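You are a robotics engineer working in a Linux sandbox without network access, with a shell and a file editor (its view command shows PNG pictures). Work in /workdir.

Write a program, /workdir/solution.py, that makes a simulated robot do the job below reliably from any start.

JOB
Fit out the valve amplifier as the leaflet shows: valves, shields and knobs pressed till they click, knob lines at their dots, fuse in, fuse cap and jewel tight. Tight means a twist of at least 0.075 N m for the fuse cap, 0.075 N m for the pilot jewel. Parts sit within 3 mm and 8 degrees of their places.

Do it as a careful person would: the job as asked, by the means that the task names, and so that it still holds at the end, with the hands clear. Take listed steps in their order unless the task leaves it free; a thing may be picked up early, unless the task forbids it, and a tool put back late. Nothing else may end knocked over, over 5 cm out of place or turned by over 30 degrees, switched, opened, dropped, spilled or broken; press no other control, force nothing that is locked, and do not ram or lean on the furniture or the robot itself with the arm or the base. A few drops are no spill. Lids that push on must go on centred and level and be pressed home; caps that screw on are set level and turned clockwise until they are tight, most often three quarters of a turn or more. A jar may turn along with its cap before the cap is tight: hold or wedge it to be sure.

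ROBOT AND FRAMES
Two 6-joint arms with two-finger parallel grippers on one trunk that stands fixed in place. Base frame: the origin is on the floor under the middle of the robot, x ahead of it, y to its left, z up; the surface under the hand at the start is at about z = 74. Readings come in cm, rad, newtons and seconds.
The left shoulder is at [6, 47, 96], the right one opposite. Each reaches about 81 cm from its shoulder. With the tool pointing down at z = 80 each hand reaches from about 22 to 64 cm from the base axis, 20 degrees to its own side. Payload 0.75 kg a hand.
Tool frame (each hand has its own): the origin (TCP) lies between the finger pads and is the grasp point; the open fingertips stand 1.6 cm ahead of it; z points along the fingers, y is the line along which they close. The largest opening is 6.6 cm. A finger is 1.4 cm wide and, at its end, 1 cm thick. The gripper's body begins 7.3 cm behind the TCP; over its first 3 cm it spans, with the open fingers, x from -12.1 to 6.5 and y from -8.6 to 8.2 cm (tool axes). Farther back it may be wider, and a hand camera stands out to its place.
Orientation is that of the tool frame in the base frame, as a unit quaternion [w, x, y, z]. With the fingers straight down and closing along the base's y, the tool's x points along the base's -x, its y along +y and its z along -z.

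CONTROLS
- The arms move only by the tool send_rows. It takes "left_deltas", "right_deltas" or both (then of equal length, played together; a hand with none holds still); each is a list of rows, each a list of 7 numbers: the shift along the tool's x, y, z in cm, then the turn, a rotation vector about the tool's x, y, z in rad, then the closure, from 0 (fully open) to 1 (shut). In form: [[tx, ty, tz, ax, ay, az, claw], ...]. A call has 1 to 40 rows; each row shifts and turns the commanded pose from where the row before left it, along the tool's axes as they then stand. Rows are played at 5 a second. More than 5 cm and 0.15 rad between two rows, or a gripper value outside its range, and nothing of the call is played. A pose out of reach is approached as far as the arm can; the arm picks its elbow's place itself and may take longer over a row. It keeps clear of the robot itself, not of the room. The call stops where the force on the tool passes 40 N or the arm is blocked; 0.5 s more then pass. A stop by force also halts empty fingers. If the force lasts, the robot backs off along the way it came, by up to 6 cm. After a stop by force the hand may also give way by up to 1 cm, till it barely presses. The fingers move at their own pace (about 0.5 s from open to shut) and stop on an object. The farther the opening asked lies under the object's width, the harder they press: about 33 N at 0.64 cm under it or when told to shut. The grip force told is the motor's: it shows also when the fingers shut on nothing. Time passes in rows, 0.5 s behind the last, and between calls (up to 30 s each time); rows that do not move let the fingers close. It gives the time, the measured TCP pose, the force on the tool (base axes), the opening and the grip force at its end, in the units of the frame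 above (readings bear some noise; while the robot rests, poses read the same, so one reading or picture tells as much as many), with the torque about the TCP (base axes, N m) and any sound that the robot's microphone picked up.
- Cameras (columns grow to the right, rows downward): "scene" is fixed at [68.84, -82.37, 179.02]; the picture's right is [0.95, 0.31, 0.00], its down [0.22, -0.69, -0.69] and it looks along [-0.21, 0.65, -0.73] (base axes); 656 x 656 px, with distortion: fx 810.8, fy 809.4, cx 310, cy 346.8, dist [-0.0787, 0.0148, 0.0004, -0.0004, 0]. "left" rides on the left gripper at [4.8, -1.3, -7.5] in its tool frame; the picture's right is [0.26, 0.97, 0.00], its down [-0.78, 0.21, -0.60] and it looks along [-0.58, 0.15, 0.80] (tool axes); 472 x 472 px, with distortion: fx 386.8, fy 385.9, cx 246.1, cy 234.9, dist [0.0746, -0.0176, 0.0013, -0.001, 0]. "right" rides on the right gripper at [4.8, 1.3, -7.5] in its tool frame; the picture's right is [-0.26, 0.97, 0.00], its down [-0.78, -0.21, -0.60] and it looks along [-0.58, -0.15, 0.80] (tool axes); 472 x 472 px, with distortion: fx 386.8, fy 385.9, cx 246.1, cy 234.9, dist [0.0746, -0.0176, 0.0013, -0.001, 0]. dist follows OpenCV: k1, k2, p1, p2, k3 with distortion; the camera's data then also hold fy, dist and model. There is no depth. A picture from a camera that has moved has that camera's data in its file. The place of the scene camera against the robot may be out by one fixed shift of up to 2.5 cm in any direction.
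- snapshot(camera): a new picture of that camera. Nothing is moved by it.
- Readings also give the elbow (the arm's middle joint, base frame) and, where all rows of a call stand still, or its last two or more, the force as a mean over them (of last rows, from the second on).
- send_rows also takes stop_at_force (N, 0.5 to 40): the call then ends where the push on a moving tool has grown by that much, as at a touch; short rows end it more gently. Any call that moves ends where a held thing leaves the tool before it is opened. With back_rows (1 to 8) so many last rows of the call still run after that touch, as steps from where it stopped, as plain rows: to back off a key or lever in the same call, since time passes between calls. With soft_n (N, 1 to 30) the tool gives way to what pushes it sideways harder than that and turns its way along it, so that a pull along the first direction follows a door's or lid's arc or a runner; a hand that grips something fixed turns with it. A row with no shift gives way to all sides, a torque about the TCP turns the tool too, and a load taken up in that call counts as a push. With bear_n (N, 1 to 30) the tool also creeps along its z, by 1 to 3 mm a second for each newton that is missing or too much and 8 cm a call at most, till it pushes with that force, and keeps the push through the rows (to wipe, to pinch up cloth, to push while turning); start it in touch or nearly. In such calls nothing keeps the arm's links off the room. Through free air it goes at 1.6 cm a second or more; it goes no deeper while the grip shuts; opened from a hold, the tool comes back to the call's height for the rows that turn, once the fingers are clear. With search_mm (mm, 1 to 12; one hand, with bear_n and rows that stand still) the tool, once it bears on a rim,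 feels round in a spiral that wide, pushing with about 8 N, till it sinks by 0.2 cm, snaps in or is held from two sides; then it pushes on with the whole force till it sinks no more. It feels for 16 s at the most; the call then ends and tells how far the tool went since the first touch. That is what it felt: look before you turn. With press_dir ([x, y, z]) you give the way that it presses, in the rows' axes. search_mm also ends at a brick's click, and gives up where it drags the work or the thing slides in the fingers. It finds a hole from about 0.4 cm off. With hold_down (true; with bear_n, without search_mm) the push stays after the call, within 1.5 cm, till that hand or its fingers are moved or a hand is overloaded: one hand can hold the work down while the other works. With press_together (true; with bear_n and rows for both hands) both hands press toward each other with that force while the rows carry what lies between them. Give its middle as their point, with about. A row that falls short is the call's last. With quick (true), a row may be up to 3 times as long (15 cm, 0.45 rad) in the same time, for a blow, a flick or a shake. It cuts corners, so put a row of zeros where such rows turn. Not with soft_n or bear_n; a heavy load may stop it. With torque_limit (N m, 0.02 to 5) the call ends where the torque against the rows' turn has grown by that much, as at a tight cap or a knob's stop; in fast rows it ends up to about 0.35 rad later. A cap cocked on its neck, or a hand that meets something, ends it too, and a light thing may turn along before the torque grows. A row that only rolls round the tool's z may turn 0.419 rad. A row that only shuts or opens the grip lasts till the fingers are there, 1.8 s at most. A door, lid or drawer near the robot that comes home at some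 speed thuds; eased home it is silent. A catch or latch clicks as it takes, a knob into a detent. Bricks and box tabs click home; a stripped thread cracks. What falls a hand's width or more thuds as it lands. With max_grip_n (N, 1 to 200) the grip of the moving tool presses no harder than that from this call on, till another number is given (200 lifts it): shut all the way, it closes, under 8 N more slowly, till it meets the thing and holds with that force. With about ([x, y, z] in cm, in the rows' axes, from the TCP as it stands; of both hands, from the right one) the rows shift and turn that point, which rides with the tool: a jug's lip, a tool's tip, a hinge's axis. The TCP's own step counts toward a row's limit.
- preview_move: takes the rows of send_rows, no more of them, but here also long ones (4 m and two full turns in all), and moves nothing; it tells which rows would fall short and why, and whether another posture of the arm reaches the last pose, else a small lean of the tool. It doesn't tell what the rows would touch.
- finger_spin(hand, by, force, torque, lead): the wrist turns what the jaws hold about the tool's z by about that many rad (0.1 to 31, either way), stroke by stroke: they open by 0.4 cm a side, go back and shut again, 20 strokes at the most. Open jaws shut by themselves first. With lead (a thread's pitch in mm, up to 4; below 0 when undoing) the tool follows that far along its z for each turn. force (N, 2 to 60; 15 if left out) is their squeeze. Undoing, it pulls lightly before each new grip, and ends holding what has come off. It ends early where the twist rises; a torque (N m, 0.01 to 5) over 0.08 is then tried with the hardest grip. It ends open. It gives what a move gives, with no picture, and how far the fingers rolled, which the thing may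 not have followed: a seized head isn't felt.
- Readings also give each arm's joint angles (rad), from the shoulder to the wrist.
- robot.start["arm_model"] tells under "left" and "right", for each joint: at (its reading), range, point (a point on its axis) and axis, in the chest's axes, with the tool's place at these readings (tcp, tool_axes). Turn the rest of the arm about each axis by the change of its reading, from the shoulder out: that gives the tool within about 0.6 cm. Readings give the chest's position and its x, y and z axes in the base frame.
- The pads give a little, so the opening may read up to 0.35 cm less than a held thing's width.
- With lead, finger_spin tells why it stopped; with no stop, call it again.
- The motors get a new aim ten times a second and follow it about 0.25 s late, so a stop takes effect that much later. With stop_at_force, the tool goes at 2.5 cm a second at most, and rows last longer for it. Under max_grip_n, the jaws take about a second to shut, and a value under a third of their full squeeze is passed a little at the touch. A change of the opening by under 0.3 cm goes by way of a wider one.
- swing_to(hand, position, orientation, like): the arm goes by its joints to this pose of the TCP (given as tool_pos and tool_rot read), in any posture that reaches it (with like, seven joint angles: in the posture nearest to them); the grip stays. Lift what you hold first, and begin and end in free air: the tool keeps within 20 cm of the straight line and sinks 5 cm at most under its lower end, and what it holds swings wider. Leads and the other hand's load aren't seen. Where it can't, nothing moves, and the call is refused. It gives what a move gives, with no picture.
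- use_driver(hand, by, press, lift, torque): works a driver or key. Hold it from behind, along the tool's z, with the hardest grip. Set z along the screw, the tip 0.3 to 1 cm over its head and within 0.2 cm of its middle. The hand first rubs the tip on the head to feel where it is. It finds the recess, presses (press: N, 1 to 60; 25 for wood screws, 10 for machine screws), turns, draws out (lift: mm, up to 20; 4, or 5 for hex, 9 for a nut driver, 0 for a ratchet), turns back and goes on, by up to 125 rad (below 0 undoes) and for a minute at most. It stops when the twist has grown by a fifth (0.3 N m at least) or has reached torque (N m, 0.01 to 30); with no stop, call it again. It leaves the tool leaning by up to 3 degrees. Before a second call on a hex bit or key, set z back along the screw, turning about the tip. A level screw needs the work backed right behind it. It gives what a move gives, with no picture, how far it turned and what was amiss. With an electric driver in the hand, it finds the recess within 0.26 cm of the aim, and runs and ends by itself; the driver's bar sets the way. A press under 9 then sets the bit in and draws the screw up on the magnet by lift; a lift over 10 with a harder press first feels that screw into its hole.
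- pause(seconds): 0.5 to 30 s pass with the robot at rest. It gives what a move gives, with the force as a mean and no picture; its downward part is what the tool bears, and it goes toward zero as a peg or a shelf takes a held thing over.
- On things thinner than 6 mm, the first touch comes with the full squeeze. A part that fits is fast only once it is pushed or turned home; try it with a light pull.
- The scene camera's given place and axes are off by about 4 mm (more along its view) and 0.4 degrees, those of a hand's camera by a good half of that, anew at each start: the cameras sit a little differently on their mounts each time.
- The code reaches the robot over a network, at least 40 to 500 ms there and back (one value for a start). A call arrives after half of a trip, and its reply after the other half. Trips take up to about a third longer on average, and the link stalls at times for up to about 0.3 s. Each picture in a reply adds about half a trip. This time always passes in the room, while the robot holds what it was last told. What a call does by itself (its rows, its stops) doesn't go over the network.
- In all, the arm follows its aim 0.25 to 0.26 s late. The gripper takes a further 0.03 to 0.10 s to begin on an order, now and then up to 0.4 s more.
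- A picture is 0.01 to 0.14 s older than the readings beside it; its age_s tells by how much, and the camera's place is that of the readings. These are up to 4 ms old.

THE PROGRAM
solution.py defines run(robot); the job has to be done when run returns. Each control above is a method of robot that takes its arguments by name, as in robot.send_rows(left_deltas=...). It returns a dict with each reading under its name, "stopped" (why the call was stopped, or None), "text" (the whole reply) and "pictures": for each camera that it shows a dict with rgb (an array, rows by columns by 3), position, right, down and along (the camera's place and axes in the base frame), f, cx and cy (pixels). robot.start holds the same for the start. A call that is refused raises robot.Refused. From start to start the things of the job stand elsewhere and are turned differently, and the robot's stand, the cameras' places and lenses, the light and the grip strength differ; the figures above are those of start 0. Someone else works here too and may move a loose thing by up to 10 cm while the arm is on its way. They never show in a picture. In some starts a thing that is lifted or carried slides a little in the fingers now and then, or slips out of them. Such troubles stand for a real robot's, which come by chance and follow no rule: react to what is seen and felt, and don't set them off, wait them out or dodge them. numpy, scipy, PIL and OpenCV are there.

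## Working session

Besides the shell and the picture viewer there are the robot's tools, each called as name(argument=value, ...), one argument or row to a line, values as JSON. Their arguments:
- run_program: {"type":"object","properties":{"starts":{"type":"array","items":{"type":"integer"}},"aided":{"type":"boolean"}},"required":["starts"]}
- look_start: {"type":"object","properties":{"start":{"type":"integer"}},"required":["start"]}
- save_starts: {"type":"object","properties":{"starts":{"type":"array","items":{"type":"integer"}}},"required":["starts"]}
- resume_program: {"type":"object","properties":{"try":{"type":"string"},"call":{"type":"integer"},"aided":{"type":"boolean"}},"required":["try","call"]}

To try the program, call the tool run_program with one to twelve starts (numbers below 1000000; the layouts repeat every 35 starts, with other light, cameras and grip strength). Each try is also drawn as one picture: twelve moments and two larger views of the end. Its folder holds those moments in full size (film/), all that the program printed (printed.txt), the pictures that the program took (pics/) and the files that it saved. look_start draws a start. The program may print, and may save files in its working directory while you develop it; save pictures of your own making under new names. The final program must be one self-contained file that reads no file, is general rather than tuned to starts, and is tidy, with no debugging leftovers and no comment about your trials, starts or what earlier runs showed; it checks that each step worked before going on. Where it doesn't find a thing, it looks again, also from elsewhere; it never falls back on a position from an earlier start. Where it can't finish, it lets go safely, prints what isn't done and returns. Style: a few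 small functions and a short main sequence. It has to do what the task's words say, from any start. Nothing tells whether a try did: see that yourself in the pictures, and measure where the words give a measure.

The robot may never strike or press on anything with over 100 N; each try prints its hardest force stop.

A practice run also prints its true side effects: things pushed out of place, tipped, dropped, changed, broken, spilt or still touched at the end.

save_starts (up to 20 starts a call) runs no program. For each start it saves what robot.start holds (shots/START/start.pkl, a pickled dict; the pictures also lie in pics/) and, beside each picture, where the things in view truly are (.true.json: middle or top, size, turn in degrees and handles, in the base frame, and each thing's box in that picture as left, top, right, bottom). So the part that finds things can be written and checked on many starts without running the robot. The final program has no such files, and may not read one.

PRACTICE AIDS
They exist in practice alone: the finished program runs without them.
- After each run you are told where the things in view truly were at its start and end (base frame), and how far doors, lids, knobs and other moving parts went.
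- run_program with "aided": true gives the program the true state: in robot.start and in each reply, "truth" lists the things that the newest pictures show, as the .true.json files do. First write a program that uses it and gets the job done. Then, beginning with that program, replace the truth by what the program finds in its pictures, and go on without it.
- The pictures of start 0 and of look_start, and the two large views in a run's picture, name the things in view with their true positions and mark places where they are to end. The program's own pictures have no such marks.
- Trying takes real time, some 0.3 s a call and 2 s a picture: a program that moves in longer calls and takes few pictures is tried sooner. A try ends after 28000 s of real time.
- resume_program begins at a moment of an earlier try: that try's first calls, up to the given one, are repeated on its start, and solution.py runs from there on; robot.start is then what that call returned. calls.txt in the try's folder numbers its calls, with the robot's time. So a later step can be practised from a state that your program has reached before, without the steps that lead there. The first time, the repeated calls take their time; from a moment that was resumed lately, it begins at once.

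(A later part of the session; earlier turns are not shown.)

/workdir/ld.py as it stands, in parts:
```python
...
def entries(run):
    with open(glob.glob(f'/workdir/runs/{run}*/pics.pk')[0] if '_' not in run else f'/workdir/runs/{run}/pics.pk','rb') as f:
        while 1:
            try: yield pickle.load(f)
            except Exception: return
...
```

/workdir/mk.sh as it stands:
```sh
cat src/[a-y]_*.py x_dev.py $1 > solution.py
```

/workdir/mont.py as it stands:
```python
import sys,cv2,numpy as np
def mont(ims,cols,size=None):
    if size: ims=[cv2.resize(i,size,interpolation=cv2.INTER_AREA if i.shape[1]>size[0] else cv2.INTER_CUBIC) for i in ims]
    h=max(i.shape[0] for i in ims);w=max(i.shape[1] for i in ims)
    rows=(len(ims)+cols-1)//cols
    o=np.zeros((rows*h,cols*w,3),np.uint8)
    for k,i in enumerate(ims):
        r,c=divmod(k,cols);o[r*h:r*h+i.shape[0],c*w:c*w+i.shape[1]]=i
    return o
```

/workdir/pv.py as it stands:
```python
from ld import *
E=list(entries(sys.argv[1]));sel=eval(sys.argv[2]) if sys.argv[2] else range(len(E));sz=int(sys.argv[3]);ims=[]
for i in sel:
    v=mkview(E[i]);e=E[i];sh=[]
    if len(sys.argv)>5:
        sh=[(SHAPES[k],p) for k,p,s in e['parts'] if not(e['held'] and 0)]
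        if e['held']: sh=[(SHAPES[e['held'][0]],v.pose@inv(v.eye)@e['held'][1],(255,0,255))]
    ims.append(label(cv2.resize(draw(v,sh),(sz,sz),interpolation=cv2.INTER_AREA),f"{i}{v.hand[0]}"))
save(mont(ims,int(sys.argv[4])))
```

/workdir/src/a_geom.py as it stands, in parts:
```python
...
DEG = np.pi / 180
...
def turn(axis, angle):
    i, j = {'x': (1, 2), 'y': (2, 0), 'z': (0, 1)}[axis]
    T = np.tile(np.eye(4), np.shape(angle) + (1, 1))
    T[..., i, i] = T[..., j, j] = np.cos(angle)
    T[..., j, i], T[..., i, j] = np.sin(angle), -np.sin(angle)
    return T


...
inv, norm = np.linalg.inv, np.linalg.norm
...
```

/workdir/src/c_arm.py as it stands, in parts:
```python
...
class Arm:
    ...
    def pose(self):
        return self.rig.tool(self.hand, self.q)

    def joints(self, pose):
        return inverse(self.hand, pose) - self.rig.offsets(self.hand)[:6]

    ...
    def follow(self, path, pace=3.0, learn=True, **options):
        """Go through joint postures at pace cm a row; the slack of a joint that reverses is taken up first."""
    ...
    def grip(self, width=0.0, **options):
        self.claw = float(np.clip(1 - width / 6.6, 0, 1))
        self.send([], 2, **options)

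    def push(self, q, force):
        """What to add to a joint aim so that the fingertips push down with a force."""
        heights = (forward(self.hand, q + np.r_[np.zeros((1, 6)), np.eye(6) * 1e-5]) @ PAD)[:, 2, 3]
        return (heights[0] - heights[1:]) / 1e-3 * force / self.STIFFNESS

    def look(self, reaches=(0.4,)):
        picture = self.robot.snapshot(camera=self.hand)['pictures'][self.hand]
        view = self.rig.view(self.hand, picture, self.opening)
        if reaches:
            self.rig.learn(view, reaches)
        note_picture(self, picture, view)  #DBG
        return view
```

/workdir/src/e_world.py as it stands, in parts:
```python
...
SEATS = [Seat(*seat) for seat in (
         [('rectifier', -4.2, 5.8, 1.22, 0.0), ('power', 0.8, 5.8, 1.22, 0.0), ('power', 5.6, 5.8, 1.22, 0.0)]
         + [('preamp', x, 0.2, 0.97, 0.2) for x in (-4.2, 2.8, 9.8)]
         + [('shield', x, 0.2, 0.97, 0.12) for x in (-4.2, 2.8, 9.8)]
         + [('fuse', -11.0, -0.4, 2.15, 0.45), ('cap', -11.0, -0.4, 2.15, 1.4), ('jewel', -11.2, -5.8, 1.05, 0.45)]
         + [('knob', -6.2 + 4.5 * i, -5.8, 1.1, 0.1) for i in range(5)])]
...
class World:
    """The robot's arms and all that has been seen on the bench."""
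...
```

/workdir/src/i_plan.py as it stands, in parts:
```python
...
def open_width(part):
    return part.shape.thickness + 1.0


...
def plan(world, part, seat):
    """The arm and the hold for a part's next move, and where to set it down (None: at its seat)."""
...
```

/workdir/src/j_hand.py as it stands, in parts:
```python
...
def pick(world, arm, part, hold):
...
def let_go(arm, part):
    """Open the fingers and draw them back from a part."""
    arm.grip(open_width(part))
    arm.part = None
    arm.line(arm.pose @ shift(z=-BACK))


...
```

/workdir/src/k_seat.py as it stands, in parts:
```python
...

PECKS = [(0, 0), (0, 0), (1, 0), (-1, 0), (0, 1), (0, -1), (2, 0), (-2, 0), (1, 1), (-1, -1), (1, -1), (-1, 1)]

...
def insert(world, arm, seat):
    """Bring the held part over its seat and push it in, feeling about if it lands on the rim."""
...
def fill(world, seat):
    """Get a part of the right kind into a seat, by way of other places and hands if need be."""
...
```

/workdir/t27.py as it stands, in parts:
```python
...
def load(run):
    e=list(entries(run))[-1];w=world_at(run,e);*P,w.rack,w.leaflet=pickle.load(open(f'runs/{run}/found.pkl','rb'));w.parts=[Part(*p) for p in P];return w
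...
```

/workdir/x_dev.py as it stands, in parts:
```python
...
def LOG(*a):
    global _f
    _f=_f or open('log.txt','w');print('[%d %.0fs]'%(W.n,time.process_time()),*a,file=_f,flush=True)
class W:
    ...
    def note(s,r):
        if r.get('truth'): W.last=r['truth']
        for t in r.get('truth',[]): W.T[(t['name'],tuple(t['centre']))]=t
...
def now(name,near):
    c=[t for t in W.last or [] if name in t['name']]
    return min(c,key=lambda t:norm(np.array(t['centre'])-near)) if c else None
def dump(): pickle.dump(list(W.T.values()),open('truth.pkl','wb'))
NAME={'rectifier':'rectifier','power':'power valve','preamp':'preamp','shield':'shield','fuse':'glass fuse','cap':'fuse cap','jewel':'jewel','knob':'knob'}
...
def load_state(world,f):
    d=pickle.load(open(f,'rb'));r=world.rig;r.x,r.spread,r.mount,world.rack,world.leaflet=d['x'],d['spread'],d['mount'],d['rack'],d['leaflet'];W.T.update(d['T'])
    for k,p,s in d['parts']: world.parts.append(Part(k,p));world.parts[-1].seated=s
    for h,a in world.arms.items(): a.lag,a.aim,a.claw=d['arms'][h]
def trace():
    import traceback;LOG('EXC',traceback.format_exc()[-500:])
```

```bash
cd /workdir && cat > lg.sh <<'EOF'
sed 's/array(//g; s/\])/]/g; s/\. / /g; s/  */ /g; s/\[ /[/g; s/np.float64//g; s/\.\]/]/g' runs/$1/log.txt | grep -v "${3:-\] pic \|\] f \|CHECKP\|HEARD}" | cut -c1-${2:-200}
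EOF
sh lg.sh 024_start1 150; echo; sh lg.sh 024_start34 150 | sed 's/^\[[0-9]* [0-9]*s\] //'
```

```text
[52 31s] found [('fuse', (0.54)), ('preamp', (0.4)), ('power', (0.39)), ('preamp', (0.35)), ('jewel', (0.42)), ('rectifier', (0.38)), ('power', (0.38)
[52 31s] ===== 0 rectifier
[52 32s] route rectifier 6.4 [('l', 30, 7.3, [29., -15., 74], 1), ('r', 15, 6.0, [58., -16., 80], 1)] 4
[55 33s] sight rectifier score 0.36 moved [0.2 0.05 0.01] err ([0.6, 0.4, 0 ], 'tilt 0/0')
[58 33s] grip 2.78 [-0.4 -0.43 0.61 -0.08 0.04 0.1 ]
[64 33s] hold 0.33 [0.12 0.1 0.35 0 -0.28 0 ] err ([-0.5, -0.6, 2.6], 'tilt 1/1')
[72 34s] route rectifier 3.3 [('r', 15, 6.0, [58., -16., 80], 1)] 2
[77 35s] sight rectifier score 0.39 moved [0.03 0.01 -0 ] err ([-0.2, 1.3, 0.5], 'tilt 0/0')
[80 35s] grip 2.89 [-0.9 -0.48 0.01 0.13 0.03 -0.24]
[86 35s] hold 0.39 [0.72 0.23 0.58 0 -0.83 0 ] err ([-0.8, 0.9, 0.2], 'tilt 1/0')
[101 35s] peck 0 height 0.13 snap
[103 35s] ===== 1 power
[103 38s] route power 6.3 [('l', 0, 4.3, [32., 11., 74], 1), ('r', 30, 4.3, [61., -20., 80], 1)] 8
[108 39s] sight power score 0.39 moved [-0.08 -0.04 0.04] err ([0.8, 1.1, 0.7], 'tilt 0/0')
[111 39s] grip 2.8 [-0.46 -0.9 0.28 0.07 0.02 0.06]
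[117 39s] hold 0.33 [-0.19 -0 -0.38 0 -0.08 0 ] err ([-1.4, 0.9, 0.7], 'tilt 0/1')
[125 39s] route power 3.8 [('r', 30, 4.3, [61., -20., 80], 1)] 2
[130 39s] sight power score 0.39 moved [-0.15 0.02 -0.01] err ([-0.8, 0.2, 0.4], 'tilt 0/0')
[135 39s] grip 2.82 [1.94 0.44 1.09 0.08 0.34 -0.5 ]
[141 40s] hold 0.46 [0.05 0.12 0.34 0 -0.46 0 ] err ([-0.3, 0.8, 1.9], 'tilt 1/0')
[156 40s] peck 0 height 0.24 snap
[158 40s] ===== 2 power
[158 40s] route power 4.5 [('r', 38, 6.1, [65., -24., 80], 1)] 2
[162 40s] sight power score 0.37 moved [-0.18 0.05 0.03] err ([-0.7, 0.8, 0.9], 'tilt 0/0')
[167 40s] grip 2.8 [1.05 -0.16 0.16 -0.1 -0.24 -0.12]
[173 41s] hold 0.34 [-2.06 0.26 -1.1 0 0.29 0 ] err ([-1 , 1.2, 0.3], 'tilt 0/0')
[187 41s] peck 0 height 1.34 
[197 41s] peck 1 height 1.13 
[208 41s] peck 2 height 1.48 
[213 41s] hold 0.31 [0.93 -0.27 -0.01 0 -0.9 0 ] err ([-1.4, 0.7, -0.1], 'tilt 1/1')
[225 41s] peck 3 height 1.31 
[237 41s] peck 4 height 0.07 snap
[239 41s] ===== 3 preamp
[239 42s] route preamp 3.0 [('r', 15, 3.0, [54., -20., 80], 1)] 2
[243 43s] sight preamp score 0.41 moved [-0.24 0 -0.04] err ([-0.5, 1.6, 0.2], 'tilt 0/0')
[247 43s] grip 1.94 [0.68 -0.16 0.35 -0.1 0.19 -0.21]
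[253 43s] hold 0.49 [-1.57 -0.05 0.23 0 1.41 0 ] err ([0 , 0.1, 0.8], 'tilt 1/0')
[268 43s] peck 0 height 0.17 snap
[270 43s] ===== 4 preamp
[270 44s] route preamp 2.9 [('r', 8, 3.0, [59., -25., 80], 1)] 2
[273 44s] sight preamp score 0.32 moved [-0.22 0.03 -0.01] err ([-0.7, 0.7, -0.1], 'tilt 0/0')
[278 44s] grip 1.94 [-3.32 -0.44 -2.81 -0.08 -0.59 0.09]
[284 44s] hold 0.49 [-0.98 -0.23 1.32 0 0.57 0 ] err ([-0., 0., 1], 'tilt 0/0')
[300 44s] peck 0 height 0.20 snap
[302 44s] ===== 5 preamp
[302 45s] route preamp 3.0 [('r', 15, 3.0, [63., -31., 80], 1)] 2
[306 45s] sight preamp score 0.34 moved [0.1 -0.03 0.04] err ([1.1, -0.7, -0.1], 'tilt 0/0')
[311 45s] grip 1.96 [-1.14 -0 0.2 0.12 -0.09 -0.21]
[317 45s] hold 0.51 [-1.57 -0.2 1.2 0 0.41 0 ] err ([-0.1, 0.4, 1.2], 'tilt 0/0')
[333 45s] peck 0 height 0.05 snap
[335 45s] ===== 6 shield
[335 47s] route shield 4.3 [('r', 38, 3.4, [54., -20., 80], 1)] 2
[339 47s] sight shield score 0.42 moved [0.02 0.02 -0.07] err ([1.1, 2.3, -1.4], 'tilt 0/0')
[344 47s] grip 2.58 [-1.69 -0.04 0.02 -0.06 0.07 0.05]
[349 48s] hold 0.34 [-2.88 -0.2 1.28 0 0.66 0 ] err ([0.6, 0.1, 0.5], 'tilt 0/1')
[364 48s] peck 0 height 0.06 snap
[366 48s] ===== 7 shield
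[366 49s] route shield 3.3 [('r', 22, 4.4, [59., -25., 80], 1)] 2
[370 49s] sight shield score 0.35 moved [-0.13 0.05 0.08] err ([-1.9, 0.2, 0.4], 'tilt 0/0')
[375 49s] grip 2.6 [1.4 -1.93 -1 0.09 0.74 -0 ]
[381 49s] hold 0.36 [-2.27 -0.01 0.43 0 2.61 0 ] err ([-2.2, 1.1, 1.6], 'tilt 2/0')
[393 49s] peck 0 height 0.88 
[404 49s] peck 1 height 0.91 
[414 50s] peck 2 height 0.90 
[418 50s] hold 0.39 [-1.2 -0.44 -0.51 0 2.43 0 ] err ([-0.9, -0.6, -0.1], 'tilt 2/0')
[430 50s] peck 3 height 0.05 snap
[432 50s] ===== 8 shield
[432 51s] route shield 3.3 [('r', 22, 4.4, [63., -31., 80], 1)] 2
[436 51s] sight shield score 0.35 moved [-0.12 0.05 0.08] err ([-1.8, -0.3, 0.9], 'tilt 0/0')
[441 51s] grip 2.53 [-1.07 1 1.39 -0.11 -0.25 0 ]
[447 51s] hold 0.35 [-0.95 -0.03 -0.65 0 2.4 0 ] err ([-1.2, 0.7, 0.5], 'tilt 2/1')
[459 51s] peck 0 height 0.91 
[471 51s] peck 1 height 0.05 snap
[473 51s] ===== 9 fuse
[473 52s] route fuse 3.6 [('r', 0, 2.65, [49., -16., 80], 1)] 2
[477 52s] sight fuse score 0.30 moved [-0.38 -0.23 -0.02] err ([-4.7, -2.5, 0.3], 'tilt 0/0')
[482 52s] grip 0.5 [0.47 -1.34 0.23 0.31 0.12 -0.12]
[488 52s] hold 0.00 [0 0 0 0 0 0] err ([-4.7, 0.2, 1.1], 'tilt 0/0')
[500 52s] peck 0 height 1.75 
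[509 52s] peck 1 height 1.90 
[519 52s] peck 2 height 1.74 
[524 53s] hold 0.00 [0 0 0 0 0 0] err ([-4.8, 0.6, 1.2], 'tilt 0/0')
[535 53s] peck 3 height 1.86 
[544 53s] peck 4 height 1.78 
[552 53s] peck 5 height 1.87 
[557 53s] hold 0.00 [0 0 0 0 0 0] err ([-5.3, 0.3, 0.6], 'tilt 0/0')
[568 53s] peck 6 height 1.85 
[580 53s] peck 7 height 1.11 
[582 53s] ===== 12 knob
[582 55s] route knob 3.3 [('r', 0, 1.05, [48., -23., 80], 1)] 2
[585 55s] sight knob score 0.36 moved [0.31 0.22 -0.05] err ([0.8, 1.9, 0.4], 'tilt 0/0')
[589 55s] grip 1.98 [1.4 0.36 0.32 -0.07 0.43 0.07]
[595 55s] hold 0.47 [-1.91 -0.32 -0.83 0 3.71 0 ] err ([0.3, -0.2, -0.5], 'tilt 4/0')
[595 55s] line -109.0 1.1773893636857378
[610 55s] peck 0 height -0.02 snap
[612 55s] ===== 13 knob
[612 56s] route knob 3.6 [('r', 0, 1.05, [51., -26., 80], 1)] 2
[616 57s] sight knob score 0.38 moved [0.34 0.3 -0.09] err ([1.4, 1.4, -0.9], 'tilt 0/0')
[621 57s] grip 2.01 [1.43 -0.2 -0.23 0.09 0.28 0.1 ]
[627 57s] hold 0.43 [-0.67 -0.39 0.23 0 2.71 0 ] err ([0.6, -0.7, -1.1], 'tilt 2/0')
[627 57s] line -110.0 1.121807245014471
[642 57s] peck 0 height -0.09 snap
[644 57s] ===== 14 knob
[644 58s] route knob 3.7 [('r', 0, 1.05, [54., -29., 80], 1)] 2
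[648 58s] sight knob score 0.34 moved [0.34 0.26 0.03] err ([0.7, 1.3, 0.2], 'tilt 0/0')
[653 58s] grip 2.05 [-1.15 -0.64 0.46 0.1 -0.25 0.17]
[659 58s] hold 0.39 [-0.7 -0.05 2.08 0 -2.04 0 ] err ([-1 , 0.5, 1.8], 'tilt 2/1')
[659 58s] line -92.0 1.104450942630622
[671 58s] peck 0 height 0.22 snap
[673 58s] ===== 15 knob
[673 59s] route knob 3.7 [('r', 0, 1.05, [57., -33., 80], 1)] 2
[677 59s] sight knob score 0.36 moved [0.22 0.21 -0.03] err ([1.1, 1.4, -0.6], 'tilt 0/0')
[682 59s] grip 1.98 [0.58 -1.91 1.07 0.25 0.2 -0.08]
[688 60s] hold 0.41 [-1.35 -0.16 1.97 0 -1.86 0 ] err ([-0.9, -0.1, 2.4], 'tilt 2/0')
[688 60s] line -105.0 1.476675250083047
[701 60s] peck 0 height 1.14 
[711 60s] peck 1 height 0.19 snap
[713 60s] ===== 16 knob
[713 61s] TROUBLE no way to take the knob to its seat

found [('fuse', (0.43)), ('cap', (0.57)), ('knob', (0.41)), ('jewel', (0.4)), ('shield', (0.4)), ('shield', (0.37)), ('knob', (0.35)), ('knob
===== 0 rectifier
route rectifier 5.3 [('l', 45, 7.3, [59., -1., 80], 1)] 2
sight rectifier score 0.43 moved [-0.01 0.06 0.13] err ([-0.2, 0.5, 1.9], 'tilt 0/0')
grip 2.8 [1.63 -1.13 -0.49 0.15 0.52 0.02]
hold 0.41 [-1.38 0.46 0.08 0 0.89 0 ] err ([0.4, -0.1, 1.7], 'tilt 1/0')
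peck 0 height 0.27 snap
===== 1 power
route power 10.7 [('l', 68, 6.1, [44., -12., 75], 0), ('r', -52, 5.2, [63., -5., 80], 1)] 8
sight power score 0.32 moved [0.06 0.08 0.01] err ([-0.2, -1.5, -0.6], 'tilt 90/92')
grip 2.8 [1.5 1.27 0.27 -0.27 0.23 -0.44]
hold 0.28 [-1.38 -0.2 1.58 0 0.46 0 ] err ([0.3, -0.9, -0.5], 'tilt 91/93')
route power 5.8 [('r', -52, 5.2, [63., -5., 80], 1)] 2
sight power score 0.45 moved [0.21 0.19 0.06] err ([1.4, -0.1, -0.6], 'tilt 90/91')
grip 2.82 [0.63 -0 0.13 -0.01 -0.07 0.01]
hold 0.33 [0.66 -0.5 0.92 0 -0.59 0 ] err ([0.2, 1.6, 1.8], 'tilt 0/1')
peck 0 height 0.29 snap
===== 2 power
route power 10.6 [('l', 38, 6.1, [39., -9., 74], 1), ('r', -45, 6.1, [66., -8., 80], 1)] 4
sight power score 0.44 moved [-0.09 0.02 0.21] err ([-0.7, 0 , 3 ], 'tilt 0/0')
grip 2.79 [-1.04 0.01 0.46 0.12 0.08 0.34]
hold 0.38 [1.35 0.25 -1.69 0 -0.75 0 ] err ([0.5, 1.1, 0.3], 'tilt 1/1')
route power 6.1 [('r', -45, 6.1, [66., -8., 80], 1)] 2
sight power score 0.40 moved [0.28 -0.06 0.06] err ([2.8, -0.8, 1.1], 'tilt 0/0')
grip 2.81 [-0.19 -0.66 -2.45 0.32 -0.05 0.3 ]
hold 0.27 [-0.82 -0.02 2.23 0 2.34 0 ] err ([-0.1, 0 , 3.2], 'tilt 3/1')
peck 0 height 0.34 snap
===== 3 preamp
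route preamp 6.1 [('l', 0, 3.9, [24., 3., 74], 1), ('r', 22, 3.0, [55., -5., 80], 1)] 7
sight preamp score 0.26 moved [-0.04 0.12 -0.06] err ([0.1, -0.4, 0.9], 'tilt 0/0')
grip 1.97 [-0.62 -0.75 -0.4 0.03 -0.13 -0.2 ]
hold 0.29 [0.26 0.39 2.05 0 0.31 0 ] err ([0.1, 0.7, 1.6], 'tilt 1/1')
route preamp 3.4 [('r', 22, 3.0, [55., -5., 80], 1)] 2
sight preamp score 0.47 moved [0.21 0.09 -0.06] err ([2 , 1.2, -0.1], 'tilt 0/0')
grip 1.95 [2 0.79 -0.7 -0.25 0.84 -0.48]
hold 0.42 [0.69 -0.5 0.41 0 -2.33 0 ] err ([-0.1, -0.3, 0.3], 'tilt 2/1')
peck 0 height 0.06 snap
===== 4 preamp
route preamp 4.7 [('r', -38, 3.9, [60., -10., 80], 1)] 2
sight preamp score 0.50 moved [0.21 0.36 -0.01] err ([2.5, 1.9, 1.6], 'tilt 0/0')
grip 1.94 [0.77 0.37 -0.54 0.15 -0.02 0.13]
hold 0.35 [-2.52 -0.43 -0.33 0 2.3 0 ] err ([-1.1, 0.4, 0.2], 'tilt 3/0')
peck 0 height 0.04 snap
===== 5 preamp
route preamp 4.8 [('r', 45, 3.9, [65., -15., 80], 1)] 2
sight preamp score 0.39 moved [0.1 0.2 -0.19] err ([2.2, 0.6, -0.5], 'tilt 0/0')
grip 1.94 [-1.11 -0.93 -0.06 0.16 -0.45 -0.19]
hold 0.34 [1.27 -0.13 0.92 0 -3.39 0 ] err ([0.8, -1 , 1.1], 'tilt 4/2')
peck 0 height 0.68 
peck 1 height 0.69 
peck 2 height 0.69 
hold 0.39 [-0.07 -0.21 0.34 0 0.34 0 ] err ([-0 , -0.9, 1.3], 'tilt 1/1')
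peck 3 height 0.76 
peck 4 height 0.17 snap
===== 6 shield
route shield 7.1 [('l', 52, 5.3, [55., -5., 80], 1)] 2
route shield 6.2 [('l', 0, 4.4, [24., 3., 74], 1), ('r', 22, 3.4, [55., -5., 80], 1)] 7
sight shield score 0.19 moved [-0.17 0.15 0.05] err ([-1.7, -0.3, 1.5], 'tilt 0/0')
grip 2.59 [-0.33 -1.64 0.21 0.56 -0.43 0.02]
hold 0.28 [-0.42 0.03 -0.1 0 0.04 0 ] err ([-1.9, 0 , 0.7], 'tilt 0/1')
route shield 3.6 [('r', 22, 3.4, [55., -5., 80], 1)] 2
sight shield score 0.37 moved [0.3 -0.12 0.07] err ([4.5, -1.5, 0.7], 'tilt 0/0')
grip 2.56 [0.31 1.17 1 -0.37 -0.06 0.18]
hold 0.35 [2.82 -0.47 -0.66 0 1.47 0 ] err ([0.5, -1.1, 0.9], 'tilt 1/1')
peck 0 height 0.01 snap
===== 7 shield
route shield 6.5 [('l', 0, 4.4, [24., 3., 74], 1), ('r', 30, 3.4, [60., -10., 80], 1)] 6
sight shield score 0.32 moved [-0.4 -0.07 0.06] err ([-1.1, 0.1, 1.3], 'tilt 0/0')
grip 2.59 [-0.93 -0.08 0.31 -0.19 0.06 0.18]
hold 0.30 [-0.14 0.05 -0 0 -0.05 0 ] err ([-1.5, -0.5, 1.4], 'tilt 0/0')
route shield 3.8 [('r', 30, 3.4, [60., -10., 80], 1)] 2
sight shield score 0.32 moved [-0.09 0.16 -0.17] err ([0.7, 1.6, -1.7], 'tilt 0/0')
grip 2.63 [2.8 0.53 1.2 -0.24 0.45 -0.12]
hold 0.32 [-2.29 -0.07 2.11 0 1.03 0 ] err ([0.1, 0.2, 0.6], 'tilt 1/1')
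peck 0 height 0.07 snap
===== 8 shield
route shield 6.5 [('l', 0, 4.4, [24., 3., 74], 1), ('r', 30, 3.4, [65., -15., 80], 1)] 6
sight shield score 0.24 moved [-0.39 -0.08 0.04] err ([-0.9, 0.7, 1.3], 'tilt 0/0')
grip 2.61 [-0.74 -0.17 0.86 0.11 -0.24 -0.05]
hold 0.30 [-0.02 -0.08 0.32 0 -0.03 0 ] err ([-1.7, 0.3, 1.5], 'tilt 1/1')
route shield 3.9 [('r', 30, 3.4, [65., -15., 80], 1)] 2
sight shield score 0.35 moved [-0.02 0.06 -0.1 ] err ([1.8, 0.8, -1 ], 'tilt 0/0')
grip 2.6 [-0.75 0.41 -0.04 -0.08 -0.08 0.13]
hold 0.47 [-0.21 -0.5 1.14 0 1.24 0 ] err ([0.5, -0.1, 0.9], 'tilt 1/0')
peck 0 height 0.04 snap
===== 9 fuse
route fuse 4.8 [('l', 22, 2.65, [50., -1., 80], 1)] 4
sight fuse score 0.29 moved [-0.1 -0.1 -0.18] err ([2.2, -0 , -1 ], 'tilt 0/0')
grip 0.49 [-0.95 2.19 0.71 -0.52 -0.25 -0.18]
hold 0.42 [-1.92 0.22 1.92 0 -0.38 0 ] err ([1.4, -0.1, 0.4], 'tilt 1/2')
peck 0 height -0.19 
===== 12 knob
route knob 3.5 [('r', 8, 1.05, [49., -8., 80], 1)] 2
sight knob score 0.38 moved [-0.02 0.25 -0.11] err ([2.8, 0.1, 0.6], 'tilt 0/0')
grip 2.05 [0.43 0.58 0.55 -0 0.13 0.1 ]
hold 0.44 [0.34 -0.22 -0.15 0 3.15 0 ] err ([0.6, -0.6, 0.3], 'tilt 3/0')
line -137.0 0.9262344367560884
peck 0 height -0.03 snap
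===== 13 knob
route knob 4.2 [('r', 15, 1.05, [53., -11., 80], 1)] 2
sight knob score 0.01 moved [-0.17 1.17 0 ] err None
TROUBLE the knob is no longer where it was
===== 14 knob
route knob 4.9 [('r', 22, 1.05, [56., -14., 80], 1)] 2
sight knob score 0.41 moved [-0.14 0.16 -0.09] err ([1.1, -0.7, 0.1], 'tilt 0/0')
grip 2.01 [-1.35 -0.01 -0.72 -0.03 -0.32 0.09]
hold 0.52 [1.97 -0.32 1.78 0 2.2 0 ] err ([1 , -0.2, 1 ], 'tilt 2/1')
line -124.0 0.2550398465388927
peck 0 height 0.03 snap
===== 15 knob
route knob 4.3 [('r', 8, 1.05, [59., -18., 80], 1)] 2
sight knob score 0.39 moved [0.15 0.11 -0.12] err ([2 , -0 , -0.4], 'tilt 0/0')
grip 1.98 [-2.05 0.13 -0.63 0.17 -0.41 -0.24]
hold 0.43 [0.76 -0.37 0.41 0 2.91 0 ] err ([0.8, -0.3, 0.4], 'tilt 2/1')
line 19.0 0.9346857394274447
peck 0 height -0.03 snap
===== 16 knob
TROUBLE no way to take the knob to its seat
```

```bash
cd /workdir && cat > e16.py <<'EOF'
def xstroke(arm,axis,angle,force=3,**o):
    start,count=arm.pose,1+int(abs(angle)/0.12)
    q=arm.joints(axis@turn('z',np.linspace(0,angle,count+1)[1:])@inv(axis)@start)
    return arm.follow([k+arm.push(k,force) for k in q],1.5,False,**o)
def run(robot):
    robot=W(robot);W.world=world=World(robot);load_state(world,'/workdir/runs/024_start1/s.ck')
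    try:
        for i in (11,9,10,12):
            seat=SEATS[i];LOG('=====',seat.kind)
            if i==9: fill(world,seat);continue
            part=min((p for p in world.parts if p.kind==seat.kind and not p.seated and not p.lying),key=lambda p:norm(p.middle-[36,-6,76]))
            arm,hold,stop=plan(world,part,seat);pick(world,arm,part,hold)
            try: insert(world,arm,seat)
            except Trouble as t: LOG(t)
            S=world.seat(seat);arm.look();LOG(now(NAME[seat.kind],S[:3,3]),S[:3,3]);total=0
            for s in range(4 if i<12 else 2):
                for k in range(6):
                    ok=xstroke(arm,S,-30*DEG,2 if i<12 else 0,**({'torque_limit':.15}));total+=30;r=arm.reply
                    LOG(total,((arm.pose@arm.hold-S)[:3,3]*10).round(1),'lag',((arm.aim-arm.q)*1e3).round(),'q6 %.2f'%arm.q[5],'T',r['right_wrist_torque'][2],'F',r['right_contact_force'][2],r['right_opening'])
                    if not ok or arm.q[5]>2.4: break
                arm.look();LOG(now(NAME[seat.kind],S[:3,3]))
                if not ok: break
                arm.grip(open_width(part));xstroke(arm,S,180*DEG,0);arm.grip()
            part.pose,part.seated=S,True;let_go(arm,part);arm.look();LOG(now(NAME[seat.kind],S[:3,3]))
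    except Exception: trace()
    finally: dump()
EOF
sed -i 's/PECKS = \[(0, 0), (0, 0), (1, 0), (-1, 0), (0, 1), (0, -1), (2, 0), (-2, 0), (1, 1), (-1, -1), (1, -1), (-1, 1)\]/PECKS = [(0, 0), (1, 0), (-1, 0), (0, 0), (0, 1), (0, -1), (2, 0), (-2, 0), (1, 1), (-1, -1), (1, -1), (-1, 1)]/' src/k_seat.py; sh mk.sh e16.py; sed -n 50,54p runs/024_start1/calls.txt | cut -c1-150; grep "pic " runs/024_start1/log.txt | sed -n '43,52p' | cut -c1-60
```

```text
50 119.9 s send_rows
51 125.4 s send_rows
52 125.5 s snapshot
53 156.3 s send_rows
54 157.5 s send_rows
[370 49s] pic 42 right [40. -1. 90.] [ 0.9  0.9  0.9 -0.1  1
[381 49s] pic 43 right [ 52. -27.  98.] [ 0.4  0.5  1.3  0.1
[418 50s] pic 44 right [ 52. -27.  97.] [ 0.4  0.5  1.4  0.1
[436 51s] pic 45 right [43. -3. 91.] [ 0.9  0.9  0.9 -0.1  1
[447 51s] pic 46 right [ 56. -30.  97.] [ 0.3  0.6  1.1 -0. 
[477 52s] pic 47 right [37. -6. 90.] [ 0.9  0.9  0.9  0.   1
[488 52s] pic 48 right [ 45. -17.  94.] [ 0.6  0.7  1.1  0. 
[524 52s] pic 49 right [ 45. -17.  94.] [ 0.6  0.7  1.1  0. 
[557 53s] pic 50 right [ 45. -17.  94.] [ 0.6  0.7  1.1  0. 
[585 55s] pic 51 right [33. -9. 90.] [ 0.9  0.7  1.3  0.   1
```

resume_program(
  try="024_start1",
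  call=52,
  aided=true,
)

```text
start 1: the program crashed; ended at 126 s after 0 calls; force stops 0; side effects: none; picture: runs/025_start1/film.png
truly, at the start (base frame, cm): amplifier chassis middle [56.4, -23.4, 79.7], turned -48.0 degrees; glass fuse middle [39.6, -3.1, 76.0], turned -45.0 degrees; rectifier valve middle [59.9, 8.2, 78.6], turned -65.0 degrees; power valve middle [41.8, 23.2, 77.9], turned 86.0 degrees; power valve middle [49.8, 7.1, 78.4], turned -45.0 degrees; preamp valve middle [39.0, 4.2, 77.6], turned -45.0 degrees; valve shield middle [36.6, 15.6, 77.1], turned -166.0 degrees; preamp valve middle [43.0, 0.3, 77.6], turned -45.0 degrees; valve shield middle [46.4, 3.7, 78.7], turned -45.0 degrees; preamp valve middle [47.0, -3.7, 77.6], turned -45.0 degrees; valve shield middle [50.3, -0.3, 78.7], turned -45.0 degrees; pointer knob middle [26.4, -9.4, 75.0], turned 122.0 degrees; pointer knob middle [32.8, -9.9, 76.4], turned -45.0 degrees; pointer knob middle [36.8, -13.9, 76.4], turned -45.0 degrees; pointer knob middle [32.2, -2.5, 76.4], turned -45.0 degrees; pointer knob middle [36.2, -6.5, 76.4], turned -45.0 degrees
truly, at the end (base frame, cm): amplifier chassis middle [56.4, -23.4, 79.7], turned -48.0 degrees; glass fuse middle [39.6, -3.1, 76.0], turned -45.0 degrees; rectifier valve middle [59.9, 8.2, 78.6], turned -65.0 degrees; power valve middle [41.8, 23.2, 77.9], turned 86.0 degrees; power valve middle [49.8, 7.1, 78.4], turned -45.0 degrees; preamp valve middle [39.0, 4.2, 77.6], turned -45.0 degrees; valve shield middle [36.6, 15.6, 77.1], turned -166.0 degrees; preamp valve middle [43.0, 0.3, 77.6], turned -45.0 degrees; valve shield middle [46.4, 3.7, 78.7], turned -45.0 degrees; preamp valve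 middle [47.0, -3.7, 77.6], turned -45.0 degrees; valve shield middle [50.3, -0.3, 78.7], turned -45.0 degrees; pointer knob middle [26.4, -9.4, 75.0], turned 122.0 degrees; pointer knob middle [32.8, -9.9, 76.4], turned -45.0 degrees; pointer knob middle [36.8, -13.9, 76.4], turned -45.0 degrees; pointer knob middle [32.2, -2.5, 76.4], turned -45.0 degrees; pointer knob middle [36.2, -6.5, 76.4], turned -45.0 degrees
Traceback (most recent call last):
  File "solution.py", line 1288, in run
    robot=W(robot);W.world=world=World(robot);load_state(world,'/workdir/runs/024_start1/s.ck')
                                 ~~~~~^^^^^^^
  File "solution.py", line 581, in __init__
    self.rig = Rig(robot.start)
               ~~~^^^^^^^^^^^^^
  File "solution.py", line 305, in __init__
    self.mount = {h: inv(read_pose(start, h)) @ camera_pose(start['pictures'][h]) for h in SIDE}
                                                            ~~~~~~~~~~~~~~~~~^^^
KeyError: 'right'
```

```bash
cd /workdir && cat >> x_dev.py <<'EOF'
def resumed(robot,run,name):
    robot=W(robot);here=robot.start;robot.start=pickle.load(open(f'/workdir/runs/{run}/start.pkl','rb'));pickle.dump(robot.start,open('start.pkl','wb'));W.world=world=World(robot)
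    for a in world.arms.values(): a.note(here);a.heard=''
    load_state(world,f'/workdir/runs/{run}/{name}.ck');return world
EOF
sed -i "s#robot=W(robot);W.world=world=World(robot);load_state(world,'/workdir/runs/024_start1/s.ck')#world=resumed(robot,'024_start1','s')#" e16.py; sh mk.sh e16.py
```

```text
(no output)
```

resume_program(
  try="024_start1",
  call=52,
  aided=true,
)

```text
start 1: the program ran to its end; ended at 531 s after 275 calls; force stops 3, the hardest at 40 N; side effects: none; picture: runs/026_start1/film.png
truly, at the start (base frame, cm): amplifier chassis middle [56.4, -23.4, 79.7], turned -48.0 degrees; glass fuse middle [39.6, -3.1, 76.0], turned -45.0 degrees; rectifier valve middle [59.9, 8.2, 78.6], turned -65.0 degrees; power valve middle [41.8, 23.2, 77.9], turned 86.0 degrees; power valve middle [49.8, 7.1, 78.4], turned -45.0 degrees; preamp valve middle [39.0, 4.2, 77.6], turned -45.0 degrees; valve shield middle [36.6, 15.6, 77.1], turned -166.0 degrees; preamp valve middle [43.0, 0.3, 77.6], turned -45.0 degrees; valve shield middle [46.4, 3.7, 78.7], turned -45.0 degrees; preamp valve middle [47.0, -3.7, 77.6], turned -45.0 degrees; valve shield middle [50.3, -0.3, 78.7], turned -45.0 degrees; pointer knob middle [26.4, -9.4, 75.0], turned 122.0 degrees; pointer knob middle [32.8, -9.9, 76.4], turned -45.0 degrees; pointer knob middle [36.8, -13.9, 76.4], turned -45.0 degrees; pointer knob middle [32.2, -2.5, 76.4], turned -45.0 degrees; pointer knob middle [36.2, -6.5, 76.4], turned -45.0 degrees
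truly, at the end (base frame, cm): amplifier chassis middle [56.3, -23.5, 79.7], turned -47.0 degrees; rectifier valve middle [59.9, 8.2, 78.6], turned -65.0 degrees; power valve middle [41.8, 23.2, 77.9], turned 86.0 degrees; power valve middle [49.8, 7.1, 78.4], turned -45.0 degrees; valve shield middle [36.6, 15.6, 77.1], turned -166.0 degrees; preamp valve middle [43.0, 0.3, 77.6], turned -45.0 degrees; pointer knob middle [26.4, -9.4, 75.0], turned 122.0 degrees; pointer knob middle [32.8, -9.9, 76.4], turned -45.0 degrees; pointer knob middle [36.8, -13.9, 76.4], turned -45.0 degrees; pointer knob middle [32.3, -2.5, 76.4], turned -45.0 degrees; pointer knob middle [47.8, -22.9, 80.7], turned -91.0 degrees; fuse cap middle [48.5, -15.7, 82.5], turned 47.0 degrees; pilot jewel middle [44.4, -19.3, 81.1], turned -122.0 degrees; valve rack middle [41.3, -1.4, 74.8], turned -45.0 degrees; amplifier leaflet middle [83.7, -15.8, 87.3], turned -49.0 degrees; cloth tray middle [76.4, -15.6, 53.1], turned -45.0 degrees
```

```bash
cd /workdir && sh lg.sh 026_start1 210 "\] pic \|CHECKP" | sed 's/^\[[0-9]* [0-9]*s\] //' | sed "s/'name': //; s/'size.*//" | head -120
```

```text
===== jewel
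route jewel 4.0 [('r', 0, 0.9, [45., -19., 80], 1)] 2
sight jewel score 0.32 moved [-0.12 0.11 -0.05] err None
grip 2.0 [-0.54 0.12 0.94 0 -0.15 0.13]
hold 0.26 [-0.67 -0.13 -1.73 0 5.38 0 ] err None
f 0.0 [-0.2 -0.5 9 ] F [-0 -2 3] 
f 0.0 [-0 -0 8.7] F [2 1 4] 
f 3.0 [-1.1 -0.9 3.5] F [-1 -1 2] 
f 3.0 [-0.8 -1.2 0.3] F [4 -0 11] 
f 3.0 [-0.7 -1.2 0.2] F [2 -1 14] 
peck 0 height 0.03 
None [44.79 -18.98 80.15]
30 [-1 -0 -0.1] lag [3 11 -4 -1 4 3] q6 0.50 T -0.03 F 2.3 2.0
60 [-1.1 0.3 -0.3] lag [3 11 -4 -1 3 1] q6 1.05 T -0.01 F 1.8 2.0
90 [-1.1 0.7 -0.4] lag [2 9 -0 0 -2 2] q6 1.59 T 0.03 F 2.9 2.0
120 [-0.9 1.1 -0.6] lag [0 13 -7 0 7 12] q6 2.08 T 0.13 F 2.4 2.0
150 [-0.7 0.8 -0.8] lag [-1 12 -6 3 3 9] q6 2.57 T 0.1 F 3.1 2.0
None
180 [-0.5 0.2 -0.6] lag [5 -28 8 -8 -5 15] q6 -0.11 T 0.02 F -5.3 1.97
210 [-0.3 0.1 -1 ] lag [5 8 1 -8 -2 12] q6 0.45 T -0.01 F 4.2 1.96
240 [-0.3 0.3 -0.7] lag [4 8 3 -5 -5 11] q6 1.00 T 0.08 F 1.1 1.95
270 [-0.5 0.2 -0.9] lag [3 7 3 -1 -6 10] q6 1.52 T 0.06 F 2.4 1.96
300 [-0.8 0.1 -1.3] lag [-1 9 -1 2 -1 5] q6 2.03 T 0.09 F 1.9 1.96
330 [-1 0.2 -1.4] lag [-2 10 -3 5 0 -1] q6 2.53 T 0.08 F 1.4 1.96
None
360 [0.3 0.8 -0.6] lag [5 10 -1 -8 -9 8] q6 -0.11 T -0.02 F 5.8 1.94
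390 [0.2 0.4 -1 ] lag [4 7 3 -8 -6 11] q6 0.44 T 0.0 F 7.0 1.94
420 [-0.1 0.2 -0.9] lag [2 6 7 -3 -11 2] q6 0.98 T 0.03 F 2.2 1.94
450 [-0.3 -0.4 -1.2] lag [4 5 7 2 -13 8] q6 1.49 T 0.08 F 4.1 1.95
480 [-0.9 -0.1 -1.5] lag [1 4 8 -3 -12 10] q6 1.99 T 0.11 F 3.9 1.95
510 [-1.3 -0 -1.6] lag [0 -34 19 -1 -10 12] q6 2.48 T 0.05 F -6.4 1.95
None
540 [1 1.5 -2.9] lag [4 8 3 -6 -6 5] q6 -0.09 T -0.03 F 4.4 1.99
570 [1.2 0.3 -3 ] lag [5 5 8 -7 -14 11] q6 0.44 T 0.0 F 4.9 1.99
600 [0.9 -0.7 -3.3] lag [2 10 -2 -3 1 13] q6 0.95 T 0.12 F 1.9 1.99
630 [0.2 -1.1 -3.4] lag [1 9 -0 -3 -2 10] q6 1.44 T 0.11 F 2.9 1.99
660 [-0.7 -1.5 -3.3] lag [1 -29 11 -2 -1 10] q6 1.93 T 0.09 F -0.2 1.99
690 [-1.6 -1 -3.7] lag [-2 -31 12 2 -9 9] q6 2.43 T 0.12 F 0.4 1.94
None
None
===== fuse
route fuse 3.6 [('r', 0, 2.65, [49., -16., 80], 1)] 2
sight fuse score 0.22 moved [-0.31 -0.21 0.12] err ([-1.9, -0.9, 1.6], 'tilt 0/0')
grip 0.5 [-0.37 -0.88 -0.57 0.01 -0.04 0.03]
hold 0.00 [0 0 0 0 -0 0] err ([-2 , 0.2, 1.9], 'tilt 0/0')
f 0.0 [-0.6 -0.5 20.2] F [-15 -11 -1] 
f 3.0 [0.3 0 18.5] F [3 2 7] 
f 3.0 [0.4 0.3 18.5] F [4 3 10] 
peck 0 height 1.94 
f 0.0 [1.6 1 19.5] F [-4 -3 2] 
f 3.0 [0.4 0.4 18.6] F [-12 -9 3] 
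peck 1 height 1.91 
f 0.0 [-0.6 -0.8 17.1] F [-15 -10 1] 
f 0.0 [-0.4 0.3 16.2] F [0 1 5] 
f 3.0 [-1.2 -0.5 11.2] F [3 2 4] 
f 3.0 [-0.9 -0.4 6.4] F [2 2 4] 
f 3.0 [-1 -0.4 2.3] F [3 3 5] 
f 3.0 [-1.1 -0.3 -2.3] F [3 2 5] 
f 3.0 [-0.6 0 -3.8] F [7 4 12] 
f 3.0 [-0.5 0 -3.8] F [-2 -1 12] 
peck 2 height -0.37 
===== cap
route cap 4.6 [('r', 30, 1.25, [49., -16., 81], 1)] 2
sight cap score 0.39 moved [-0.19 -0.21 -0.02] err None
grip 1.99 [-0.4 1.03 -0.55 -0.25 -0.58 -0.86]
hold 0.40 [0.34 -0.49 -0.91 0 3.83 0 ] err None
f 0.0 [-0.9 0.6 11.3] F [1 3 2] 
f 0.0 [-1.2 0.5 10.9] F [-1 -0 3] 
f 3.0 [-2.4 -0.8 7.3] F [1 2 6] 
f 3.0 [-2.2 -0.8 7.2] F [1 0 10] 
peck 0 height 0.72 
f 0.0 [0.9 -0 9.1] F [3 1 4] 
f 0.0 [0.2 -0.3 8 ] F [3 0 6] 
f 0.0 [0.3 -0.2 7.9] F [-0 -1 6] 
f 3.0 [-0.2 -0.4 7.7] F [-3 -3 6] 
peck 1 height 0.78 
f 0.0 [0.2 0.2 11.2] F [1 0 4] 
f 3.0 [-1.6 -1.4 6.9] F [-4 -2 4] 
f 3.0 [-1.6 -1.5 6.9] F [-2 -2 9] 
peck 2 height 0.70 
hold 0.48 [-0.03 -0.05 -0.01 0 -0.04 0 ] err None
f 0.0 [-0.5 0.4 9 ] F [-5 -3 3] 
f 0.0 [-0.6 0.6 8.1] F [-2 -2 4] 
f 3.0 [-0 0.6 7.6] F [-4 -2 9] 
peck 3 height 0.75 
f 0.0 [-0.4 -0.5 10 ] F [-4 -2 5] 
f 0.0 [-0.3 -1 7 ] F [-6 -4 3] 
f 0.0 [0.5 -0.6 5 ] F [-2 -1 6] 
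f 0.0 [0.6 -0.6 4 ] F [-3 -4 8] 
f 0.0 [0.8 -0.5 3.9] F [-5 -5 9] 
f 3.0 [0.8 -0.6 3.9] F [-5 -4 10] 
peck 4 height 0.40 
None [48.94 -15.57 81.1 ]
30 [1 0.3 4.7] lag [8 19 -11 -2 11 13] q6 1.13 T 0.16 F 2.5 1.98
60 [0.3 -0.1 4.4] lag [7 19 -9 7 4 12] q6 1.63 T 0.3 F 3.6 1.98
90 [-0.6 -0.6 3.8] lag [3 20 -14 14 3 11] q6 1.93 T 0.27 F 5.8 1.98
120 [-1.2 -0.3 3.6] lag [5 13 1 7 -13 4] q6 2.21 T 0.3 F 6.0 1.97
150 [-9.1 -6.4 2.5] lag [-2 99 -156 -5 112 -25] q6 2.59 T 0.15 F 1.7 1.97
None
180 [18.5 -25.2 -5.5] lag [2 -31 8 1 -6 -3] q6 -0.29 T 0.04 F -4.6 0.0
210 [2.8 -31.5 -7 ] lag [4 13 -7 1 1 -5] q6 0.98 T 0.05 F 2.6 0.0
240 [-14.4 -28.5 -10.9] lag [9 11 -8 0 8 6] q6 1.61 T 0.21 F 2.0 0.0
270 [-28.2 -16.1 -14.7] lag [5 13 -11 7 8 1] q6 2.00 T 0.23 F 1.4 0.0
300 [-34.7 2.4 -20.8] lag [0 7 -7 1 4 1] q6 2.35 T 0.0 F 1.8 0.0
330 [-29 20.7 -22.8] lag [-1 50 -78 4 41 -1] q6 2.71 T 0.12 F 4.5 0.0
None
STOP stopped in row 18 (right hand): the force on the tool passed its limit at 40 N (the readings are from after the stop); the commanded pose is now the measured one
360 [-50.7 24.9 -24.7] lag [3 10 -9 5 5 -0] q6 1.87 T 0.23 F 2.4 0.0
390 [-34.5 51.5 -30 ] lag [-3 2 6 1 -4 3] q6 2.18 T 0.17 F 1.5 0.0
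420 [-23.7 61.6 -35.7] lag [-45 126 -242 57 185 182] q6 2.31 T 0.14 F 2.1 0.0
450 [-25.7 53.5 -40.7] lag [-65 118 -221 98 183 289] q6 2.43 T 0.13 F 2.9 0.0
None
STOP stopped in row 23 (right hand): the force on the tool passed its limit at 40 N (the readings are from after the stop); the commanded pose is now the measured one
480 [-47.1 45.2 -47 ] lag [4 16 -12 8 2 -5] q6 0.83 T 0.06 F 2.9 0.02
510 [-20.3 60.7 -50.3] lag [4 19 -25 11 13 -9] q6 1.41 T 0.18 F 2.7 0.02
540 [6.1 67.2 -54.4] lag [-8 22 -29 3 16 -2] q6 1.79 T 0.19 F 2.0 0.02
570 [12.7 74.8 -57.9] lag [-51 149 -280 2 187 85] q6 2.00 T 0.22 F 1.3 0.02
600 [-0.1 67.1 -63.4] lag [-69 157 -302 11 211 111] q6 2.27 T 0.51 F 2.4 0.02
630 [-10 73.6 -59.6] lag [-82 156 -271 41 199 235] q6 2.43 T 0.96 F 6.3 0.02
None
```

```bash
cd /workdir && sh lg.sh 026_start1 210 "\] pic \|CHECKP\|\] f " | sed 's/^\[[0-9]* [0-9]*s\] //' | sed "s/'name': //; s/'size.*//" | tail -26; python - <<'EOF'
from ld import *
E=list(entries('026_start1'))
for i,e in enumerate(E[:8]): print(i,e['n'],[(t['name'][:9],) for t in e['truth']])
print([t for t in E[3]['truth']][:2])
EOF
python pv.py 026_start1 "[0,1,2,3,4,5,6,7]" 400 4
```

```text
None
STOP stopped in row 23 (right hand): the force on the tool passed its limit at 40 N (the readings are from after the stop); the commanded pose is now the measured one
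480 [-47.1 45.2 -47 ] lag [4 16 -12 8 2 -5] q6 0.83 T 0.06 F 2.9 0.02
510 [-20.3 60.7 -50.3] lag [4 19 -25 11 13 -9] q6 1.41 T 0.18 F 2.7 0.02
540 [6.1 67.2 -54.4] lag [-8 22 -29 3 16 -2] q6 1.79 T 0.19 F 2.0 0.02
570 [12.7 74.8 -57.9] lag [-51 149 -280 2 187 85] q6 2.00 T 0.22 F 1.3 0.02
600 [-0.1 67.1 -63.4] lag [-69 157 -302 11 211 111] q6 2.27 T 0.51 F 2.4 0.02
630 [-10 73.6 -59.6] lag [-82 156 -271 41 199 235] q6 2.43 T 0.96 F 6.3 0.02
None
STOP stopped in row 24 (right hand): the force on the tool passed its limit at 40 N (the readings are from after the stop); the commanded pose is now the measured one
None
===== knob
route knob 3.3 [('r', 0, 1.05, [48., -23., 80], 1)] 2
sight knob score 0.37 moved [-0 0.01 -0.03] err ([0.7, 1.6, 0.7], 'tilt 0/0')
grip 2.0 [-0.3 -2.07 0.11 0.44 -0.18 -0.08]
hold 0.43 [-1.11 -0.16 0.81 0 -2.31 0 ] err ([-0.3, 0.2, 1.5], 'tilt 2/1')
line -104.0 1.208653885072367
peck 0 height 1.11 
peck 1 height 1.12 
HEARD snap
peck 2 height 0.15 snap
{'pointer knob', 'centre': [47.9, -22.9, 80.7], 
STOP stopped in row 5 (right hand): the torque grew by the amount asked; the commanded pose is now the measured one
30 [-1.2 -2 1.5] lag [0 0 0 0 0 0] q6 0.32 T -0.11 F 1.7 2.0
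{'pointer knob', 'centre': [47.8, -22.9, 80.7], 
{'pointer knob', 'centre': [47.8, -22.9, 80.7], 
0 4 [('amplifier',), ('glass fus',), ('rectifier',), ('power val',), ('power val',), ('preamp va',), ('valve shi',), ('preamp va',), ('valve shi',), ('preamp va',), ('valve shi',), ('pointer k',), ('pointer k',), ('pointer k',), ('pointer k',), ('pointer k',)]
1 13 [('amplifier',), ('glass fus',), ('rectifier',), ('power val',), ('power val',), ('preamp va',), ('valve shi',), ('preamp va',), ('valve shi',), ('preamp va',), ('valve shi',), ('pointer k',), ('pointer k',), ('pointer k',), ('pointer k',), ('pointer k',)]
2 27 [('amplifier',), ('glass fus',), ('rectifier',), ('power val',), ('power val',), ('preamp va',), ('valve shi',), ('preamp va',), ('valve shi',), ('preamp va',), ('valve shi',), ('pointer k',), ('pointer k',), ('pointer k',), ('pointer k',), ('pointer k',)]
3 33 [('amplifier',), ('glass fus',), ('rectifier',), ('power val',), ('power val',), ('preamp va',), ('valve shi',), ('preamp va',), ('valve shi',), ('preamp va',), ('valve shi',), ('pointer k',), ('pointer k',), ('pointer k',), ('pointer k',), ('pointer k',)]
4 43 [('amplifier',), ('glass fus',), ('rectifier',), ('power val',), ('power val',), ('preamp va',), ('valve shi',), ('preamp va',), ('valve shi',), ('preamp va',), ('valve shi',), ('pointer k',), ('pointer k',), ('pointer k',), ('pointer k',), ('pointer k',)]
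5 53 [('amplifier',), ('glass fus',), ('rectifier',), ('power val',), ('power val',), ('preamp va',), ('valve shi',), ('preamp va',), ('valve shi',), ('preamp va',), ('valve shi',), ('pointer k',), ('pointer k',), ('pointer k',), ('pointer k',), ('pointer k',)]
6 63 [('amplifier',), ('glass fus',), ('rectifier',), ('power val',), ('power val',), ('preamp va',), ('valve shi',), ('preamp va',), ('valve shi',), ('preamp va',), ('valve shi',), ('pointer k',), ('pointer k',), ('pointer k',), ('pointer k',), ('pointer k',)]
7 69 [('amplifier',), ('glass fus',), ('rectifier',), ('power val',), ('power val',), ('preamp va',), ('valve shi',), ('preamp va',), ('valve shi',), ('preamp va',), ('valve shi',), ('pointer k',), ('pointer k',), ('pointer k',), ('pointer k',), ('pointer k',)]
[{'name': 'amplifier chassis', 'centre': [56.4, -23.4, 79.7], 'size': [28.0, 18.0, 11.4], 'yaw': -48.0, 'tilt': 0, 'foot_top_z': [74.0, 85.4]}, {'name': 'glass fuse', 'centre': [39.6, -3.1, 76.0], 'size': [0.6, 0.6, 3.2], 'yaw': -45.0, 'tilt': 0, 'foot_top_z': [74.4, 77.6]}]
```

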